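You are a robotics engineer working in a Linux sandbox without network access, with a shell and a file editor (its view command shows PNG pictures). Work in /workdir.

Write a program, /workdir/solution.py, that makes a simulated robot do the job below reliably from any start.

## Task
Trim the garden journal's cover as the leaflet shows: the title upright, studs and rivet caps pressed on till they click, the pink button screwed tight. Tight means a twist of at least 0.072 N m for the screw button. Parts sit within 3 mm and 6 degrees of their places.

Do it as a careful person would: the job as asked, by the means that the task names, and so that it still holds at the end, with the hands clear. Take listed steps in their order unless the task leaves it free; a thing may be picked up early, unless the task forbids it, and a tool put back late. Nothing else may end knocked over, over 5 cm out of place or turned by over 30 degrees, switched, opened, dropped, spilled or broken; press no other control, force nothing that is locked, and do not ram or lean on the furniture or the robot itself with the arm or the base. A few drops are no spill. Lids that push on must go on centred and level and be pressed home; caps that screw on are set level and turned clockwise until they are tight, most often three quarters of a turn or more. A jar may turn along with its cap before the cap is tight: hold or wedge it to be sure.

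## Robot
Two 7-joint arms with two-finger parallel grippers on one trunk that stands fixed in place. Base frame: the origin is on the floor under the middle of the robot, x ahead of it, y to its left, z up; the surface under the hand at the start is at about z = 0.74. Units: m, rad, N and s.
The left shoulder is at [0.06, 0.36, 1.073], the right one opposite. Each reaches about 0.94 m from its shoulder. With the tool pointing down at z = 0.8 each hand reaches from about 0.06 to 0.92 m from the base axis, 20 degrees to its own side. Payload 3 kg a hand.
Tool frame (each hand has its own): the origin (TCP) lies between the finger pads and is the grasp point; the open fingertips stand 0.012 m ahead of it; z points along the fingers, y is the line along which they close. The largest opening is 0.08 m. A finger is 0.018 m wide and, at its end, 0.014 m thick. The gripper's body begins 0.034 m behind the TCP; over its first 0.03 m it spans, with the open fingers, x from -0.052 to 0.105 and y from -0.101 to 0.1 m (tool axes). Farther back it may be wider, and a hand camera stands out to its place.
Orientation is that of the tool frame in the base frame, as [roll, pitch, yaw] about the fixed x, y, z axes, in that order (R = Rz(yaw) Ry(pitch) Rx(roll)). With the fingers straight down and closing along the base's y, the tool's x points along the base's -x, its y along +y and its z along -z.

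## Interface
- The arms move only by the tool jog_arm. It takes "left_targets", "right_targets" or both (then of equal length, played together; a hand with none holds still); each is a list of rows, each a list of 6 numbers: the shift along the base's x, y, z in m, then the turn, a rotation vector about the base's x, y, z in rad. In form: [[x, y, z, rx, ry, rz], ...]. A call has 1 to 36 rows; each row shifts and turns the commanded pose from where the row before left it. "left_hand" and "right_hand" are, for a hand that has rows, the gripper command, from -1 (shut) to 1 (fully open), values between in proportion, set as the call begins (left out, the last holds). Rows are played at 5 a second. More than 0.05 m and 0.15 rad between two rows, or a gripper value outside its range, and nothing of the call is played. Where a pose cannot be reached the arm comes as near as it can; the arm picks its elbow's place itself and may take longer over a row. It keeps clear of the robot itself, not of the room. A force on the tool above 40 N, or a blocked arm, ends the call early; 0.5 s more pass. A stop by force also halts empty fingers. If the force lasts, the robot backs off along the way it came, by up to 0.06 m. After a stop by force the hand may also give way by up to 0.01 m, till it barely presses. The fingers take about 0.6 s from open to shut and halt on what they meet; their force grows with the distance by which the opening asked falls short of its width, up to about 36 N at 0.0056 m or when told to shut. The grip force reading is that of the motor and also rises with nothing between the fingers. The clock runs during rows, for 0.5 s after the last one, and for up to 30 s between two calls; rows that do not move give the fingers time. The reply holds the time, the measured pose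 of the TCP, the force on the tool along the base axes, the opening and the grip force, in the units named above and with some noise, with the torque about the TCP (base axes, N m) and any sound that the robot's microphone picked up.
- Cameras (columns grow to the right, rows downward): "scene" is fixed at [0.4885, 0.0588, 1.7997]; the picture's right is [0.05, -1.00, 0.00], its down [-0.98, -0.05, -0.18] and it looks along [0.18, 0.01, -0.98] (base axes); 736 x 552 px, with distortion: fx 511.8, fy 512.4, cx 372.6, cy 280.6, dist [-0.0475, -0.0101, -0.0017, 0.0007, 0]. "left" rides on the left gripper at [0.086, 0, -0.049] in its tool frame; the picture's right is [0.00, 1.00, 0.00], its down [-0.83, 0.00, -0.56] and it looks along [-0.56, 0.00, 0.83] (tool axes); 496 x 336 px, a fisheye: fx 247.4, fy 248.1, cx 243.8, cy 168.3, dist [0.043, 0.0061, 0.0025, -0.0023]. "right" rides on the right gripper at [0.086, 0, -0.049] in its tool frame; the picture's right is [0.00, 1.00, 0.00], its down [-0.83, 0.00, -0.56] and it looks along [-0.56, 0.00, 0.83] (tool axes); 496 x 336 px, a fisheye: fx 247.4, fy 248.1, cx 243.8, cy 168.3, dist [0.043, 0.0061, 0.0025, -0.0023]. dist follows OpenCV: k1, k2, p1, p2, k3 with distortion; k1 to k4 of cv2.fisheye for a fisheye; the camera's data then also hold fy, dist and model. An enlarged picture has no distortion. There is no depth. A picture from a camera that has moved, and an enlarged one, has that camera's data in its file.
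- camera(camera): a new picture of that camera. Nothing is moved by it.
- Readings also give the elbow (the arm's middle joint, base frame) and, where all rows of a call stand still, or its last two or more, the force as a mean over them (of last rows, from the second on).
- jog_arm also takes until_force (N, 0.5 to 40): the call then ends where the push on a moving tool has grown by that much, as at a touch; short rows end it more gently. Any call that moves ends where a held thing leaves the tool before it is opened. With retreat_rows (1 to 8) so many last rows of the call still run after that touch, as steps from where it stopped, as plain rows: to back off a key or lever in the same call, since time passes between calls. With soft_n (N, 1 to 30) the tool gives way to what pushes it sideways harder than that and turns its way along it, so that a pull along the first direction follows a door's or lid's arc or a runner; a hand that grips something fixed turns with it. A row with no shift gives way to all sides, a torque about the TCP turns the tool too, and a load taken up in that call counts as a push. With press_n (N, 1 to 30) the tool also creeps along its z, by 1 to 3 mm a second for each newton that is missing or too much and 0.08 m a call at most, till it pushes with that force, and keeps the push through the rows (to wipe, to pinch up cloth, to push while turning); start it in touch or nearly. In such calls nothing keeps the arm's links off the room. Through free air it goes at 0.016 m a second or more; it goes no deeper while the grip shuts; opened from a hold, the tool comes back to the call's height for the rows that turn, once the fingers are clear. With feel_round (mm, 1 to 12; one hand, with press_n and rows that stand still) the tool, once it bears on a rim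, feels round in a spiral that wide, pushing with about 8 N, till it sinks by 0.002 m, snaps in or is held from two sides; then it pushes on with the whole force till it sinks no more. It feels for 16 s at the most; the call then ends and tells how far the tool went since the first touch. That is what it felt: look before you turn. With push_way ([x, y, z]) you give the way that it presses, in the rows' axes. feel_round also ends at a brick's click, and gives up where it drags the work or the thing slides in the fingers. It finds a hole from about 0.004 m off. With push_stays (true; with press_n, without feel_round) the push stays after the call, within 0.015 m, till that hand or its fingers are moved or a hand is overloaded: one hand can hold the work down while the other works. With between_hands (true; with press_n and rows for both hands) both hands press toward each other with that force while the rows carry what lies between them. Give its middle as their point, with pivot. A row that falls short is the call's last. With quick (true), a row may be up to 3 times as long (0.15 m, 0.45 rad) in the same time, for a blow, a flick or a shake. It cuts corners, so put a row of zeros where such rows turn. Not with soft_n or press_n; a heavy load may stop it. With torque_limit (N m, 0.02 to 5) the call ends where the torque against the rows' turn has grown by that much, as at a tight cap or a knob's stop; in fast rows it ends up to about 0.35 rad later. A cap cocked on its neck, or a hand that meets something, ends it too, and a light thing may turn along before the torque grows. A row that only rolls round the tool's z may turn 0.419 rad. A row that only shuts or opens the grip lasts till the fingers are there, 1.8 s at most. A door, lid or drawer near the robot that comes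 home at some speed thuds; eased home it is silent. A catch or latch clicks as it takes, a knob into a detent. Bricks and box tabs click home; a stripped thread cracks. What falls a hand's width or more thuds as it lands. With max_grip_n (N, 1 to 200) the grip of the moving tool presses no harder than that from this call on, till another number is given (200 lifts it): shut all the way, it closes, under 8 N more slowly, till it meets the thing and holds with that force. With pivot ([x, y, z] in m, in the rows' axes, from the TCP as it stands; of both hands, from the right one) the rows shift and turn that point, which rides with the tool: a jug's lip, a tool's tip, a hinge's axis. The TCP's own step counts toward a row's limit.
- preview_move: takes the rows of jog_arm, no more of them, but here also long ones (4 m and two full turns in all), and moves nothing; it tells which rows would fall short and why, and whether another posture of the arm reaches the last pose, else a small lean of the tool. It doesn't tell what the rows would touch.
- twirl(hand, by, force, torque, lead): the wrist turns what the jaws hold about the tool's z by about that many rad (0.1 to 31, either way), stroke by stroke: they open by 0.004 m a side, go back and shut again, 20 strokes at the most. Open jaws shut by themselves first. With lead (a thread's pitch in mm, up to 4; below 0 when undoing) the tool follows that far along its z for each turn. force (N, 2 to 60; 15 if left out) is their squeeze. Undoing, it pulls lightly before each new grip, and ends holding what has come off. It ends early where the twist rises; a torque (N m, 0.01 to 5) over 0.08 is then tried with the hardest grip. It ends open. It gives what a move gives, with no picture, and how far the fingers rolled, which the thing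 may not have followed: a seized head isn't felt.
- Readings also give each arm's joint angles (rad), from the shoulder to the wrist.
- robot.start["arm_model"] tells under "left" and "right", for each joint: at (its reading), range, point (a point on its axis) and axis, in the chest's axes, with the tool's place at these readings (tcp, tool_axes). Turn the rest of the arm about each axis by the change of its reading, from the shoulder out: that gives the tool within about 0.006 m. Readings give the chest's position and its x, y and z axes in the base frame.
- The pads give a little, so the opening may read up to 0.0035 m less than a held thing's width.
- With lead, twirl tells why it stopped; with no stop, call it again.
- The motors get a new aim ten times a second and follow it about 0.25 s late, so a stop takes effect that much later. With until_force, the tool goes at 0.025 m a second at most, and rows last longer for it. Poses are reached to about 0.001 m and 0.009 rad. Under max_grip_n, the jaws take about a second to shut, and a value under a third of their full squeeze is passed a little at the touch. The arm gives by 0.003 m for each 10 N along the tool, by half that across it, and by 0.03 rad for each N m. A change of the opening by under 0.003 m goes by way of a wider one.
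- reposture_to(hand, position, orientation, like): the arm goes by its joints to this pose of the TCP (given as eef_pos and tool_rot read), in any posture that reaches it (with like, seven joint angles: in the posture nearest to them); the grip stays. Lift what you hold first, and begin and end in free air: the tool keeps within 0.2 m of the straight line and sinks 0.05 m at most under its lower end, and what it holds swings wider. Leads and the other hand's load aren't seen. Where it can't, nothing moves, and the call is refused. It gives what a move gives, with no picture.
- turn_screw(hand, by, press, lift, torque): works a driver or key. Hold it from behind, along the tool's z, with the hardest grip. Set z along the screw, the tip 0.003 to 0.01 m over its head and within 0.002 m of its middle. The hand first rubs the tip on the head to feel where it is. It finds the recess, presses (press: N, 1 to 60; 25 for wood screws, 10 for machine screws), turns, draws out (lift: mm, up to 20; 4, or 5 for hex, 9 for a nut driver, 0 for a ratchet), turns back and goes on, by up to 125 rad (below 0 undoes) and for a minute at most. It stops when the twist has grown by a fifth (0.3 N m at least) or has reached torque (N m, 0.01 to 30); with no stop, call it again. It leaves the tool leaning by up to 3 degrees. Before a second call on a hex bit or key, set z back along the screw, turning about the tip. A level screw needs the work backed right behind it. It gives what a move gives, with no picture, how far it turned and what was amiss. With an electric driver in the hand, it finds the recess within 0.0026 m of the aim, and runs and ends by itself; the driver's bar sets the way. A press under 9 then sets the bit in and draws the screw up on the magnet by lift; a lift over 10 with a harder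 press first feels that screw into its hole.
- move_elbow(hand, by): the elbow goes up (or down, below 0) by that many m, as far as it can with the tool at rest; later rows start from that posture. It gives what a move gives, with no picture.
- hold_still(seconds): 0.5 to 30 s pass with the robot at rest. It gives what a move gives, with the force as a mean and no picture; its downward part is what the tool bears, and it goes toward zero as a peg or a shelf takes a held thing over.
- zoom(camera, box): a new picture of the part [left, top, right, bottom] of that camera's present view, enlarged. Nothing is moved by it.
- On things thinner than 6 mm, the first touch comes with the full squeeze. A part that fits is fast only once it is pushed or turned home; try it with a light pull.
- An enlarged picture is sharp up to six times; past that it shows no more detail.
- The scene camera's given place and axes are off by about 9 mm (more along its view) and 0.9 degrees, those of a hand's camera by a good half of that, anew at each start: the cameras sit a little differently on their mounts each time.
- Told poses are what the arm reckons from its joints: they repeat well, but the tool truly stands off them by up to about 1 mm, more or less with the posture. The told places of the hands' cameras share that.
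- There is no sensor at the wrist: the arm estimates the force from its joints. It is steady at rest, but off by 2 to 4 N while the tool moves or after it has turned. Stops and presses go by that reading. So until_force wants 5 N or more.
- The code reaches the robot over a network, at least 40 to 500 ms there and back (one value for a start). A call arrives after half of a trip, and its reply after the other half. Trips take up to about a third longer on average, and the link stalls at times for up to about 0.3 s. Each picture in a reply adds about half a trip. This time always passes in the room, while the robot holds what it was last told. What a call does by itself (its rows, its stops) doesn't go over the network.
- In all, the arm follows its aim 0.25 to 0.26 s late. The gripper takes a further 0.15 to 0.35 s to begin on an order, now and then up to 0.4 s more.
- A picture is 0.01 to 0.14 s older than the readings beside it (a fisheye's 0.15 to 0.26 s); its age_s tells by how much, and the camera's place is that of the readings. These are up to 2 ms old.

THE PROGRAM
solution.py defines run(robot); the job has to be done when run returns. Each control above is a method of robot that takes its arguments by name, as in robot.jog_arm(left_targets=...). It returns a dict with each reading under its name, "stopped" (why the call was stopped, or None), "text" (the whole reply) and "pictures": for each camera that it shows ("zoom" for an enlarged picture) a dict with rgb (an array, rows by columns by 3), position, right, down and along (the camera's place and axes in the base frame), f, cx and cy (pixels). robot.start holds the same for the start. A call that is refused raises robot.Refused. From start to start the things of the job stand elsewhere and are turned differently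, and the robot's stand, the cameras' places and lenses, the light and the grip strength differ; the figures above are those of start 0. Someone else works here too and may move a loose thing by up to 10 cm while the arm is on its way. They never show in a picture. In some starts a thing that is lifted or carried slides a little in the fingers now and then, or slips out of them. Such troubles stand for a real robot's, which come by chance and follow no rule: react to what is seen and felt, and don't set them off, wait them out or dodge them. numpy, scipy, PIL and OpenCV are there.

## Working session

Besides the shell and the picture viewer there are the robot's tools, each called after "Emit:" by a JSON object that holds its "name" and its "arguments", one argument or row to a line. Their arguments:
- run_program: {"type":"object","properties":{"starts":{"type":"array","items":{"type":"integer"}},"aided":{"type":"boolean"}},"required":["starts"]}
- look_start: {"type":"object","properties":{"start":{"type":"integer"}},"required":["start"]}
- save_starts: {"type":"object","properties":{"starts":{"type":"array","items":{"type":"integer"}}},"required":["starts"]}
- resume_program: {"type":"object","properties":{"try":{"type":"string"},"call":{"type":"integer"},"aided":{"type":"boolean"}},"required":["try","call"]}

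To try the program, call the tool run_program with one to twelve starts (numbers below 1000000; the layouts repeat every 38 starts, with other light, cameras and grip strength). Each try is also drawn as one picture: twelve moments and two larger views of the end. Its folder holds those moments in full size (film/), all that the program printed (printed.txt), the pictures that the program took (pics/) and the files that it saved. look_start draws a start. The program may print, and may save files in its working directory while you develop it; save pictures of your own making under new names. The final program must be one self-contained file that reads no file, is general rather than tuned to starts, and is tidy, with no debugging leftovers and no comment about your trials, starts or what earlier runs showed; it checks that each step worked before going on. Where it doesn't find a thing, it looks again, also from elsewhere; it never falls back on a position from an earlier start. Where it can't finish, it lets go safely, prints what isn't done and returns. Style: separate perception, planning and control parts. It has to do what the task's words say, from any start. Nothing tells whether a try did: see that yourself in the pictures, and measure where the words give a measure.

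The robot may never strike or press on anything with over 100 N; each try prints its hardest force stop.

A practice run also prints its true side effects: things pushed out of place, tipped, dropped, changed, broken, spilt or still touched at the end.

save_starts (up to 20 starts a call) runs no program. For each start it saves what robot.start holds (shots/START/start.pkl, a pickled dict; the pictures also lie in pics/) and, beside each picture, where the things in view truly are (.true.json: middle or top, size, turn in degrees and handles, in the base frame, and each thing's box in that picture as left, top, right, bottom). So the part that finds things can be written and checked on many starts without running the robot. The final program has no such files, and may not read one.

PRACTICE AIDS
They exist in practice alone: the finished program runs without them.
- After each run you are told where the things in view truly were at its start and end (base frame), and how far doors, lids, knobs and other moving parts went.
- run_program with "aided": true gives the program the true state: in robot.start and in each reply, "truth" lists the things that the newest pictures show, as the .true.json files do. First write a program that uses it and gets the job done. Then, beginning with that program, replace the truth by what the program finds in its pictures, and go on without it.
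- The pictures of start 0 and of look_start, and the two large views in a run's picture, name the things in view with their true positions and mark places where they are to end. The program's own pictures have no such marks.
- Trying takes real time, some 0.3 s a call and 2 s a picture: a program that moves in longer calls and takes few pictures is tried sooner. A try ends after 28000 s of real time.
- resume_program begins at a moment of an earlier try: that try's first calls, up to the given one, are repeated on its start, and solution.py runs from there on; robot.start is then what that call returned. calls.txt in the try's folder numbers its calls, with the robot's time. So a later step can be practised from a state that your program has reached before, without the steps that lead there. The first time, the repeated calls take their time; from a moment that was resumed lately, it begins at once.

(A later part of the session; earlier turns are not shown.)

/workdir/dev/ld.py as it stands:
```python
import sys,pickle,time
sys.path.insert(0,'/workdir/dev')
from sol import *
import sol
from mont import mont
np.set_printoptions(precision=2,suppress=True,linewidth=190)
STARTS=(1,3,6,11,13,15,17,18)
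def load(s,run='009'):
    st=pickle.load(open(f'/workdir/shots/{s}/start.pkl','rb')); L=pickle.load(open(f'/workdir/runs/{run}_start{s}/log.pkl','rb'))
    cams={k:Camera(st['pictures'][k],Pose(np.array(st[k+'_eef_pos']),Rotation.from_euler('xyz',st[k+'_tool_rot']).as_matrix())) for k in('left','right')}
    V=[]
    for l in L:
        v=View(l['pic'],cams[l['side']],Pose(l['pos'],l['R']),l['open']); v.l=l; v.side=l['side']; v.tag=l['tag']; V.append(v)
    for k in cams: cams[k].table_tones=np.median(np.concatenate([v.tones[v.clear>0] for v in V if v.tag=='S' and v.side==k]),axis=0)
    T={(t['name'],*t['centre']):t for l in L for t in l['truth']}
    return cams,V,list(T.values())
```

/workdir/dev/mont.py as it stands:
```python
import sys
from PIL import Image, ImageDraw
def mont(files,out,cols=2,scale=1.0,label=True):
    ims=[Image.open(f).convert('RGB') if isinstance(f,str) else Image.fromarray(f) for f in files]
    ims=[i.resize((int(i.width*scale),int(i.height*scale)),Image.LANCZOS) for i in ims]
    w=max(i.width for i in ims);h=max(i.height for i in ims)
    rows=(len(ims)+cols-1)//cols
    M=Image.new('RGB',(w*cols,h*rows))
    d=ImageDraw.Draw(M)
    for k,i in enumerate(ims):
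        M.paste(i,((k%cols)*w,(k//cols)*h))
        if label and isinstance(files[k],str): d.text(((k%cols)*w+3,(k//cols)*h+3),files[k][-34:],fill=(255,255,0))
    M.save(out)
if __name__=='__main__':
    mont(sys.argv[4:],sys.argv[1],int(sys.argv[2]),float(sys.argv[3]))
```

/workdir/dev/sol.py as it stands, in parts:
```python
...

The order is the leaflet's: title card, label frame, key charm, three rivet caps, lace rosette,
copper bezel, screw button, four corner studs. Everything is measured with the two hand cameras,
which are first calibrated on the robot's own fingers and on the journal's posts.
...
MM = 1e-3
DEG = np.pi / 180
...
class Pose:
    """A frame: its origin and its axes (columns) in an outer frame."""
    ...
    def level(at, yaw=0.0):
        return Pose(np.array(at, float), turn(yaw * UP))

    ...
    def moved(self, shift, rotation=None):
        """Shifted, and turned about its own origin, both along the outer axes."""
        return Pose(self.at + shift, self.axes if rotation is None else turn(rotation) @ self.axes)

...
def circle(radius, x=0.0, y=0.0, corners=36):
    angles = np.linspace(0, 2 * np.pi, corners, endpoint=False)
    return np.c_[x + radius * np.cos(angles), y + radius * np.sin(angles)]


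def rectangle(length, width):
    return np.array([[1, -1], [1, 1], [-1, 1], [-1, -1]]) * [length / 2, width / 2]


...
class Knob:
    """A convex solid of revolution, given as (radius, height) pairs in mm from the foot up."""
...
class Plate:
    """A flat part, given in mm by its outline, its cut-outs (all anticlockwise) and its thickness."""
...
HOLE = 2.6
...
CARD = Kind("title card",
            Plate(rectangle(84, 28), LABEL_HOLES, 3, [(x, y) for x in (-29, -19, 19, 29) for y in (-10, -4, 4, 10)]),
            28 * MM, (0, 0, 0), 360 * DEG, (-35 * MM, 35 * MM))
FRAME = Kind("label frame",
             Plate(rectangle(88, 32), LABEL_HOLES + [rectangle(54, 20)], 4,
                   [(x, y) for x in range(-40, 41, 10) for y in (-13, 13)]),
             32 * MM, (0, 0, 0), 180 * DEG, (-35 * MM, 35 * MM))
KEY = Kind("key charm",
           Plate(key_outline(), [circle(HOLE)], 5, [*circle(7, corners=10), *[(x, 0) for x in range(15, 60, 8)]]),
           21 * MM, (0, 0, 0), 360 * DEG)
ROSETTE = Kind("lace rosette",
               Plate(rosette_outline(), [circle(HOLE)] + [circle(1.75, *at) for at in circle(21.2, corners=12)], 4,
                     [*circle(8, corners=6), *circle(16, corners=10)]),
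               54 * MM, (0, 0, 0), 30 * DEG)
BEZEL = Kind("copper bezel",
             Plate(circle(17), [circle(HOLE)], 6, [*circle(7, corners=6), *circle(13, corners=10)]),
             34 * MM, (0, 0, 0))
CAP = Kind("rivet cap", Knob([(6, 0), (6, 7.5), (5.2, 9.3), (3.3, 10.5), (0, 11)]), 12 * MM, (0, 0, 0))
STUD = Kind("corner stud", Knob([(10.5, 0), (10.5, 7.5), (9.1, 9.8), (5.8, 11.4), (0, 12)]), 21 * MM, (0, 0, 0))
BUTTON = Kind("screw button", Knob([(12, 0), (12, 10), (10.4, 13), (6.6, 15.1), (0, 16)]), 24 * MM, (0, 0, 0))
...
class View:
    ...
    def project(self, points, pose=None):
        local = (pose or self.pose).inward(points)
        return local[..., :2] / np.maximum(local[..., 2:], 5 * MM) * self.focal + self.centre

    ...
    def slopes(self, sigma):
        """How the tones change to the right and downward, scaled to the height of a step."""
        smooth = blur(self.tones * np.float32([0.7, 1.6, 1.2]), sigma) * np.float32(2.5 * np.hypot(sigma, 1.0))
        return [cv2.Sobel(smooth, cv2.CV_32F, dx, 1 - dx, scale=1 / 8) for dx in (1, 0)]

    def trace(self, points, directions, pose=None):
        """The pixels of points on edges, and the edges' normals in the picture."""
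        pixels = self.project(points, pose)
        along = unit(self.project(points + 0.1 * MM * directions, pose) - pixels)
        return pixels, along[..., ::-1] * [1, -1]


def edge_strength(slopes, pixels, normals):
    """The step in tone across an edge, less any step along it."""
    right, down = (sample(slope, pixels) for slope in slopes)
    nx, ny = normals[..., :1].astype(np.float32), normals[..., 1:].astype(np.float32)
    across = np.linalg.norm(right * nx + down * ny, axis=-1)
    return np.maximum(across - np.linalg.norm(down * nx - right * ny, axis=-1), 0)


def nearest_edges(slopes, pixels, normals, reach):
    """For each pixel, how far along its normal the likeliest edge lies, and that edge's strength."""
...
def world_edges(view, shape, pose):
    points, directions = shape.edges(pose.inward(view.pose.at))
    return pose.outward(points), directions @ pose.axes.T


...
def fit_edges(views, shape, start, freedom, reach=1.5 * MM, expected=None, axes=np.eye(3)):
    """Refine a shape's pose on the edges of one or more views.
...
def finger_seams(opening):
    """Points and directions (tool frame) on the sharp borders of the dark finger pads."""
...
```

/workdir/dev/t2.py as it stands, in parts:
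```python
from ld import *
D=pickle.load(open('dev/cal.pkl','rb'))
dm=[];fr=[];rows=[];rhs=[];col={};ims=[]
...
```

View /workdir/v/a.png

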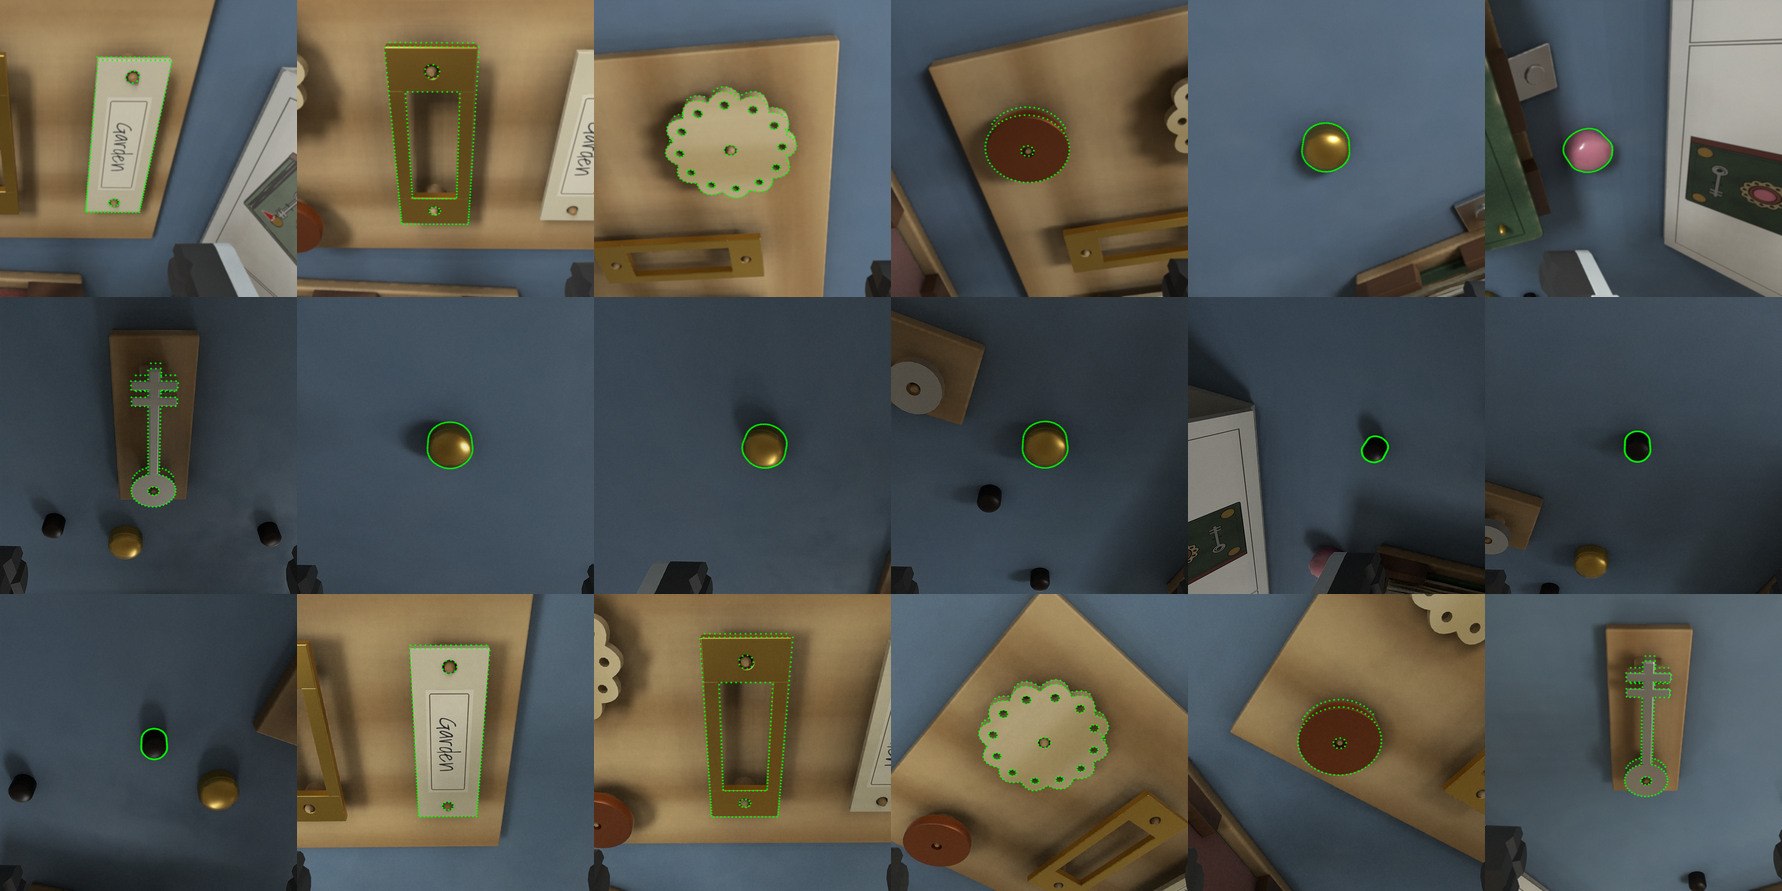

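```bash
cd /workdir; cat >> dev/ld.py <<'E'
K={k.name:k for k in (CARD,FRAME,KEY,ROSETTE,BEZEL,CAP,STUD,BUTTON)}
def tpose(t):
    p=Pose.level([*t['centre'][:2],t['foot_top_z'][0]],t['yaw']*DEG)
    return p@Pose.level([-25.4*MM,0,0]) if 'key' in t['name'] else p
def draw(v,items,im=None,col=(0,255,0)):
    im=v.rgb.copy() if im is None else im
    for shape,pose in items:
        for u in v.project(world_edges(v,shape,pose)[0]): cv2.circle(im,tuple((np.clip(u,-999,999)*16).astype(int).tolist()),10,col,-1,16,4)
    return im
E
cat > dev/t3.py <<'E'
from ld import *
from scipy.optimize import minimize
D=pickle.load(open('dev/cal.pkl','rb')); VV={}; FV=[]
for s in STARTS:
    cams,V,T=load(s)
    for k in cams: cams[k].mount=D[s,k][0].moved(np.array([.38,0,-.48])*MM)
    for v in V: VV.setdefault(v.tag,[]).append(v)
obs=[]
for F in VV['F']:
    pts,dirs=finger_seams(F.opening); px,n=F.trace(pts,dirs,F.camera.mount.moved(-np.array([.38,0,-.48])*MM)); g,st=nearest_edges(F.slopes(1),px,n,5); obs.append((F,px+g[:,None]*n,n))
def seams(x,o):
    lines=[((9,x[0],-4.5),(9,x[1],7)),((8,x[2],-5.2),(-8,x[3],-5.2)),((-9,1,x[4]),(-9,7,x[5])),((8,1,x[6]),(8,8,x[7]))]
    p=np.concatenate([np.linspace(a,b,10) for a,b in lines])*MM+[0,o/2,0]; return np.r_[p,p*[1,-1,1]]
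r=least_squares(lambda x:np.concatenate([np.sum((F.project(seams(x,F.opening),F.camera.mount)-u)*n,1) for F,u,n in obs]),[9.3,9.3,8,8,-5,-5,10.7,10.7],loss='soft_l1');print(r.x,np.median(abs(r.fun)))
def knob(x): return Knob([(x[0]-x[5],0),(x[0],x[5]),(x[0],x[1]),(.87*x[0],x[2]),(.55*x[0],x[3]),(0,x[4])])
def key(x):
    bow=[(x[0]*np.cos(a),x[0]*np.sin(a)) for a in np.linspace(14*DEG,346*DEG,32)]; w,b=x[1],x[2]
    side=[(x[3],w),(x[3],b),(x[4],b),(x[4],w),(x[5],w),(x[5],b),(x[6],b),(x[6],w),(x[7],w)]
    return Plate(bow+[(a,-c) for a,c in side]+side[::-1],[circle(HOLE)],x[8],[(0,0)])
M={'corner stud':(knob,[10.4,7.5,9.8,11.4,12,.5]),'screw button':(knob,[12,10,13,15.1,16,.5]),'rivet cap':(knob,[6,7.5,9.3,10.5,11,.3]),
'copper bezel':(lambda x:Plate(circle(x[0]),[circle(x[1])],x[2],[(0,0)]),[17,2.6,6]),
'label frame':(lambda x:Plate(rectangle(x[0],x[1]),[circle(x[5],-35),circle(x[5],35),rectangle(x[2],x[3])],x[4],[(0,0)]),[88,32,54,20,4,2.6]),
'title card':(lambda x:Plate(rectangle(x[0],x[1]),[circle(x[3],-35),circle(x[3],35)],x[2],[(0,0)]),[84,28,3,2.6]),
'key charm':(key,[10.5,2.5,9,46,50,53,57,62,5])}
for name,(mk,x) in M.items():
    V=VV[name][::max(1,len(VV[name])//8)]; x=np.array(x,float); x0=x.copy(); P=[tpose(v.l['thing']) for v in V]
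    for it,sg in enumerate((2.5,1.5,1.2,1)):
        S=[v.slopes(sg) for v in V]
        Fs=[fit_edges([v],mk(x),p,np.array([3*MM,3*MM,1e-6,1e-6,1e-6,3*DEG if K[name].symmetry else 1e-6])) for v,p in zip(V,P)]; P=[f.pose for f in Fs]
        def cost(x):
            sh=mk(x); return -np.mean([np.sqrt(edge_strength(s,*v.trace(*world_edges(v,sh,p)))+.01).mean() for v,s,p in zip(V,S,P)])+0.001*np.sum((x-x0)**2)
        for st in (.3,.1):
            for i in range(len(x)): x=min([x+st*d*np.eye(len(x))[i] for d in(0,-2,-1,1,2)],key=cost)
    print(name,x,np.array([f.support for f in Fs]))
E
cat src/*.py > dev/sol.py; time python3 dev/t3.py
```

```text
[ 9.41  9.41  8.37  8.37 -5.14 -5.29 10.43 10.6 ] 0.26097788892206086
corner stud [10.1  8.  10.1 11.4 12.   0.1] [1.   0.98 1.   1.   1.   1.   1.   1.  ]
screw button [11.9 10.4 13.  15.1 16.   1. ] [0.83 0.84 0.9  0.82 0.89 0.93 0.93 0.89]
rivet cap [ 6.   7.8  9.3 10.5 11.   0.1] [1.   0.97 1.   1.   1.   1.   1.   1.  ]
copper bezel [16.5  2.6  5.8] [0.76 0.71 0.9  0.8  0.88 0.89 0.86 0.77]
label frame [88.1 31.8 54.1 19.8  3.3  2. ] [0.94 0.94 0.91 0.96 0.88 0.94 0.93 0.9 ]
title card [84.5 28.2  2.6  2.7] [0.99 0.79 0.94 0.99 0.99 0.97 0.94 0.99]
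key charm [10.4  2.3  9.  46.1 50.3 53.1 57.1 61.8  5.2] [0.74 0.88 0.79 0.84 0.79 0.91 0.91 0.86]
real	0m15.204s
user	0m14.471s
sys	0m0.936s
```

```bash
cd /workdir && ls -la . src dev && cat build.sh && cat src/10_model.py
```

```text
.:
total 52
drwxr-xr-x  9 agent agent 4096 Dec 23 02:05 .
drwxr-xr-x 22 root  root  4096 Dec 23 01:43 ..
-rwxr-xr-x  1 agent agent  120 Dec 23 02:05 build.sh
drwxr-xr-x  2 agent agent 4096 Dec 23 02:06 dev
drwxr-xr-x  2 agent agent 4096 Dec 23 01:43 pics
drwxr-xr-x 22 agent agent 4096 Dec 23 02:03 runs
drwxr-xr-x 22 agent agent 4096 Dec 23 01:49 shots
-rw-r--r--  1 agent agent 4732 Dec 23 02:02 solution.py
drwxr-xr-x  2 agent agent 4096 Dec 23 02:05 src
drwxr-xr-x  3 agent agent 4096 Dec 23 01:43 start0
drwxr-xr-x  2 agent agent 4096 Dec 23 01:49 v

dev:
total 176
drwxr-xr-x 2 agent agent  4096 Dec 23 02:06 .
drwxr-xr-x 9 agent agent  4096 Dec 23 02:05 ..
-rw-r--r-- 1 agent agent  2707 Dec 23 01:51 base.py
-rw-r--r-- 1 agent agent 44499 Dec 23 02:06 cal.pkl
-rw-r--r-- 1 agent agent   854 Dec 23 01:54 cal0.pkl
-rw-r--r-- 1 agent agent  1429 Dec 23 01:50 e1.py
-rw-r--r-- 1 agent agent  1346 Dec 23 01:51 e2.py
-rw-r--r-- 1 agent agent  1027 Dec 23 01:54 e3.py
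-rw-r--r-- 1 agent agent   814 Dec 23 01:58 e4.py
-rw-r--r-- 1 agent agent   728 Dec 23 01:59 e5.py
-rw-r--r-- 1 agent agent  2025 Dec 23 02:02 e6.py
-rw-r--r-- 1 agent agent   763 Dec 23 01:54 geo.py
-rw-r--r-- 1 agent agent  1380 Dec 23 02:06 ld.py
-rw-r--r-- 1 agent agent   740 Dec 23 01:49 mont.py
-rw-r--r-- 1 agent agent   744 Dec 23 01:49 s1.py
-rw-r--r-- 1 agent agent   380 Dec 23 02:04 s10.py
-rw-r--r-- 1 agent agent   337 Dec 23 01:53 s2.py
-rw-r--r-- 1 agent agent  1363 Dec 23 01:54 s3.py
-rw-r--r-- 1 agent agent  1948 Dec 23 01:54 s4.py
-rw-r--r-- 1 agent agent  1536 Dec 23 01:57 s5.py
-rw-r--r-- 1 agent agent   845 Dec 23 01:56 s6.py
-rw-r--r-- 1 agent agent  1677 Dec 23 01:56 s7.py
-rw-r--r-- 1 agent agent   646 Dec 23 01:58 s8.py
-rw-r--r-- 1 agent agent  2993 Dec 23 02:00 s9.py
-rw-r--r-- 1 agent agent 28561 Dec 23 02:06 sol.py
-rw-r--r-- 1 agent agent   825 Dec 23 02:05 t1.py
-rw-r--r-- 1 agent agent  2447 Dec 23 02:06 t2.py
-rw-r--r-- 1 agent agent  2576 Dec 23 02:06 t3.py

src:
total 44
drwxr-xr-x 2 agent agent  4096 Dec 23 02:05 .
drwxr-xr-x 9 agent agent  4096 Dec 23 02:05 ..
-rw-r--r-- 1 agent agent  9996 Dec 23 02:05 10_model.py
-rw-r--r-- 1 agent agent 10234 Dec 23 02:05 20_view.py
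-rw-r--r-- 1 agent agent  8331 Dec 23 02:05 22_journal.py
#!/bin/bash
# usage: build.sh [extra dev files]
cd /workdir; cat src/*.py > dev/sol.py; cat src/*.py "$@" > solution.py
"""Trim the garden journal's cover as its leaflet shows.

The order is the leaflet's: title card, label frame, key charm, three rivet caps, lace rosette,
copper bezel, screw button, four corner studs. Everything is measured with the two hand cameras,
which are first calibrated on the robot's own fingers and on the journal's posts.

Sections: shapes, perception, planning, control, the job.
"""
from dataclasses import dataclass, field, replace
from functools import cached_property

import cv2
import numpy as np
from scipy import ndimage
from scipy.optimize import least_squares
from scipy.spatial.transform import Rotation

# ======================================================================================
# Shapes: frames, and the dimensions of the parts, the journal and the gripper
# ======================================================================================

MM = 1e-3
DEG = np.pi / 180
UP = np.array([0.0, 0.0, 1.0])


def turn(vector):
    """The rotation matrix of a rotation vector."""
    return Rotation.from_rotvec(vector).as_matrix()


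def turn_between(first, second):
    """The rotation vector, in the outer frame, that takes one orientation to another."""
    return Rotation.from_matrix(second @ first.T).as_rotvec()


def wrap(angle, period=2 * np.pi):
    return (angle + period / 2) % period - period / 2


def unit(vectors):
    return vectors / np.maximum(np.linalg.norm(vectors, axis=-1, keepdims=True), 1e-12)


def flat_distance(a, b):
    return float(np.hypot(a[0] - b[0], a[1] - b[1]))


@dataclass(frozen=True, eq=False)
class Pose:
    """A frame: its origin and its axes (columns) in an outer frame."""
    at: np.ndarray
    axes: np.ndarray

    @staticmethod
    def level(at, yaw=0.0):
        return Pose(np.array(at, float), turn(yaw * UP))

    def __matmul__(self, inner):
        return Pose(self.outward(inner.at), self.axes @ inner.axes)

    def inverse(self):
        return Pose(-self.at @ self.axes, self.axes.T)

    def outward(self, points):
        return np.asarray(points) @ self.axes.T + self.at

    def inward(self, points):
        return (np.asarray(points) - self.at) @ self.axes

    def moved(self, shift, rotation=None):
        """Shifted, and turned about its own origin, both along the outer axes."""
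        return Pose(self.at + shift, self.axes if rotation is None else turn(rotation) @ self.axes)

    @property
    def yaw(self):
        return float(np.arctan2(self.axes[1, 0], self.axes[0, 0]))

    @property
    def tilt(self):
        return float(np.arccos(np.clip(self.axes[2, 2], -1, 1)))


def circle(radius, x=0.0, y=0.0, corners=36):
    angles = np.linspace(0, 2 * np.pi, corners, endpoint=False)
    return np.c_[x + radius * np.cos(angles), y + radius * np.sin(angles)]


def rectangle(length, width):
    return np.array([[1, -1], [1, 1], [-1, 1], [-1, -1]]) * [length / 2, width / 2]


def lifted(points, z):
    return np.c_[points, np.broadcast_to(z, len(points))]


def walk_round(corners, count, lengths=None):
    """Evenly spaced points on a closed polygon, and the direction of the side at each."""
    sides = np.roll(corners, -1, axis=0) - corners
    if lengths is None:
        lengths = np.linalg.norm(sides, axis=1)
    ends = np.cumsum(lengths)
    along = (np.arange(count) + 0.5) / count * ends[-1]
    side = np.searchsorted(ends, along)
    share = 1 - (ends[side] - along) / lengths[side]
    return corners[side] + share[:, None] * sides[side], unit(sides[side])


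class Knob:
    """A convex solid of revolution, given as (radius, height) pairs in mm from the foot up."""

    def __init__(self, profile):
        self.corners = np.concatenate([lifted(circle(r, corners=48), z) for r, z in profile]) * MM
        self.radius, self.height = np.max(profile, axis=0) * MM
        self.face = lifted(np.concatenate([circle(share * self.radius, corners=8) for share in (0.4, 0.75)]),
                           0.7 * self.height)

    def edges(self, eye):
        """Points and directions of the silhouette, seen from `eye` in the shape's frame."""
        rays = self.corners - eye
        ahead = unit(rays.mean(axis=0))
        across = unit(np.cross(ahead, np.eye(3)[np.abs(ahead).argmin()]))
        seen = rays @ np.c_[across, np.cross(ahead, across)] / (rays @ ahead)[:, None]
        hull = cv2.convexHull((1000 * seen).astype(np.float32), returnPoints=False).ravel()
        lengths = np.linalg.norm(np.roll(seen[hull], -1, axis=0) - seen[hull], axis=1)
        return walk_round(self.corners[hull], 90, lengths)


class Plate:
    """A flat part, given in mm by its outline, its cut-outs (all anticlockwise) and its thickness."""

    def __init__(self, outline, cutouts, thickness, face):
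        loops = [np.array(outline, float)] + [loop[::-1] for loop in cutouts]
        samples = [walk_round(loop, max(8, int(cv2.arcLength(loop.astype(np.float32), True) / 1.8)))
                   for loop in loops]
        self.rim = np.concatenate([points for points, _ in samples]) * MM
        self.directions = lifted(np.concatenate([ways for _, ways in samples]), 0)
        self.outer = np.arange(len(self.rim)) < len(samples[0][0])
        self.height = thickness * MM
        self.radius = float(np.linalg.norm(self.rim, axis=1).max())
        self.corners = np.concatenate([lifted(self.rim[self.outer], z) for z in (0, self.height)])
        self.face = lifted(np.array(face, float) * MM, self.height)

    def edges(self, eye):
        """The edges of the face that is turned to `eye`, and those of the other face that show."""
        near, far = (self.height, 0.0) if eye[2] > self.height / 2 else (0.0, self.height)
        outwards = self.directions[:, [1, 0]] * [1, -1]
        shows = self.outer & (np.sum(outwards * (eye[:2] - self.rim), axis=1) > 0.15 * np.linalg.norm(eye))
        return (np.concatenate([lifted(self.rim, near), lifted(self.rim[shows], far)]),
                np.concatenate([self.directions, self.directions[shows]]))


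def key_outline():
    bow = [(10.5 * np.cos(a), 10.5 * np.sin(a)) for a in np.linspace(14 * DEG, 346 * DEG, 32)]
    side = [(46, 2.5), (46, 9), (50, 9), (50, 2.5), (53, 2.5), (53, 9), (57, 9), (57, 2.5), (62, 2.5)]
    return bow + [(x, -y) for x, y in side] + side[::-1]


def rosette_outline():
    angles = np.linspace(0, 2 * np.pi, 96, endpoint=False)
    return circle(23.5 + 3.5 * np.abs(np.cos(6 * angles)), corners=96)


@dataclass(frozen=True, eq=False)
class Kind:
    """A kind of part. Its frame lies in its underside, where it is gripped, with x along its length."""
    name: str
    shape: object
    width: float              # between the fingers
    colour: tuple             # see View.colour
    symmetry: float = 0.0     # the turn that leaves it the same; 0 for any turn
    holes: tuple = (0.0,)     # places of its holes along x

    @property
    def is_knob(self):
        return isinstance(self.shape, Knob)


HOLE = 2.6
LABEL_HOLES = [circle(HOLE, x) for x in (-35, 35)]
CARD = Kind("title card",
            Plate(rectangle(84, 28), LABEL_HOLES, 3, [(x, y) for x in (-29, -19, 19, 29) for y in (-10, -4, 4, 10)]),
            28 * MM, (0, 0, 0), 360 * DEG, (-35 * MM, 35 * MM))
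FRAME = Kind("label frame",
             Plate(rectangle(88, 32), LABEL_HOLES + [rectangle(54, 20)], 4,
                   [(x, y) for x in range(-40, 41, 10) for y in (-13, 13)]),
             32 * MM, (0, 0, 0), 180 * DEG, (-35 * MM, 35 * MM))
KEY = Kind("key charm",
           Plate(key_outline(), [circle(HOLE)], 5, [*circle(7, corners=10), *[(x, 0) for x in range(15, 60, 8)]]),
           21 * MM, (0, 0, 0), 360 * DEG)
ROSETTE = Kind("lace rosette",
               Plate(rosette_outline(), [circle(HOLE)] + [circle(1.75, *at) for at in circle(21.2, corners=12)], 4,
                     [*circle(8, corners=6), *circle(16, corners=10)]),
               54 * MM, (0, 0, 0), 30 * DEG)
BEZEL = Kind("copper bezel",
             Plate(circle(17), [circle(HOLE)], 6, [*circle(7, corners=6), *circle(13, corners=10)]),
             34 * MM, (0, 0, 0))
CAP = Kind("rivet cap", Knob([(6, 0), (6, 7.5), (5.2, 9.3), (3.3, 10.5), (0, 11)]), 12 * MM, (0, 0, 0))
STUD = Kind("corner stud", Knob([(10.5, 0), (10.5, 7.5), (9.1, 9.8), (5.8, 11.4), (0, 12)]), 21 * MM, (0, 0, 0))
BUTTON = Kind("screw button", Knob([(12, 0), (12, 10), (10.4, 13), (6.6, 15.1), (0, 16)]), 24 * MM, (0, 0, 0))

# The journal's frame lies at the foot of the screw post, x toward its head and y toward its spine.
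POSTS = {  # x, y, radius and height in mm
    "screw": (0, 0, 2, 17.5),
    "label, spine side": (59.3, 35, 2, 12.5),
    "label, open side": (59.3, -35, 2, 12.5),
    "key": (-53, 24, 2, 10),
    "upper key guide": (-48.3, -6, 1.5, 7),
    "lower key guide": (-57.7, -6, 1.5, 7),
    "head, spine side": (94.4, 54, 2, 4),
    "head, open side": (94.4, -54, 2, 4),
    "foot, spine side": (-74, 54, 2, 4),
    "foot, open side": (-74, -54, 2, 4),
}
COVER_HEIGHT = 41.7 * MM                         # above the table
COVER_MIDDLE = np.array([10.2, 4, 0]) * MM
COVER_SIZE = np.array([208, 152]) * MM
TABLE_GUESS = 0.74

FINGERTIP = 12 * MM                              # ahead of the TCP
FULL_OPENING = 80 * MM


def post_foot(name):
    return np.array([*POSTS[name][:2], 0]) * MM


def post_shape(name):
    radius, height = POSTS[name][2:]
    return Knob([(radius, 0), (radius, height - 1.5), (0.6 * radius, height)])


POST_SHAPES = {name: post_shape(name) for name in POSTS}


def box_corners(xs, ys, zs):
    return np.array([(x, y, z) for x in xs for y in ys for z in zs], float)


def finger_pieces(opening):
    """Convex pieces of both fingers, as corners in the tool frame."""
    pad = box_corners((-9, 9), (-1, 14.5), (-5.3, 12))
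    shank = np.r_[box_corners((-9, 9), (8, 16), (-5,)), box_corners((-10.5, 10.5), (18, 26), (-22,))]
    root = box_corners((-10.5, 10.5), (10, 26), (-22, -36))
    return [(piece * MM + [0, opening / 2, 0]) * [1, side, 1] for piece in (pad, shank, root) for side in (1, -1)]
```

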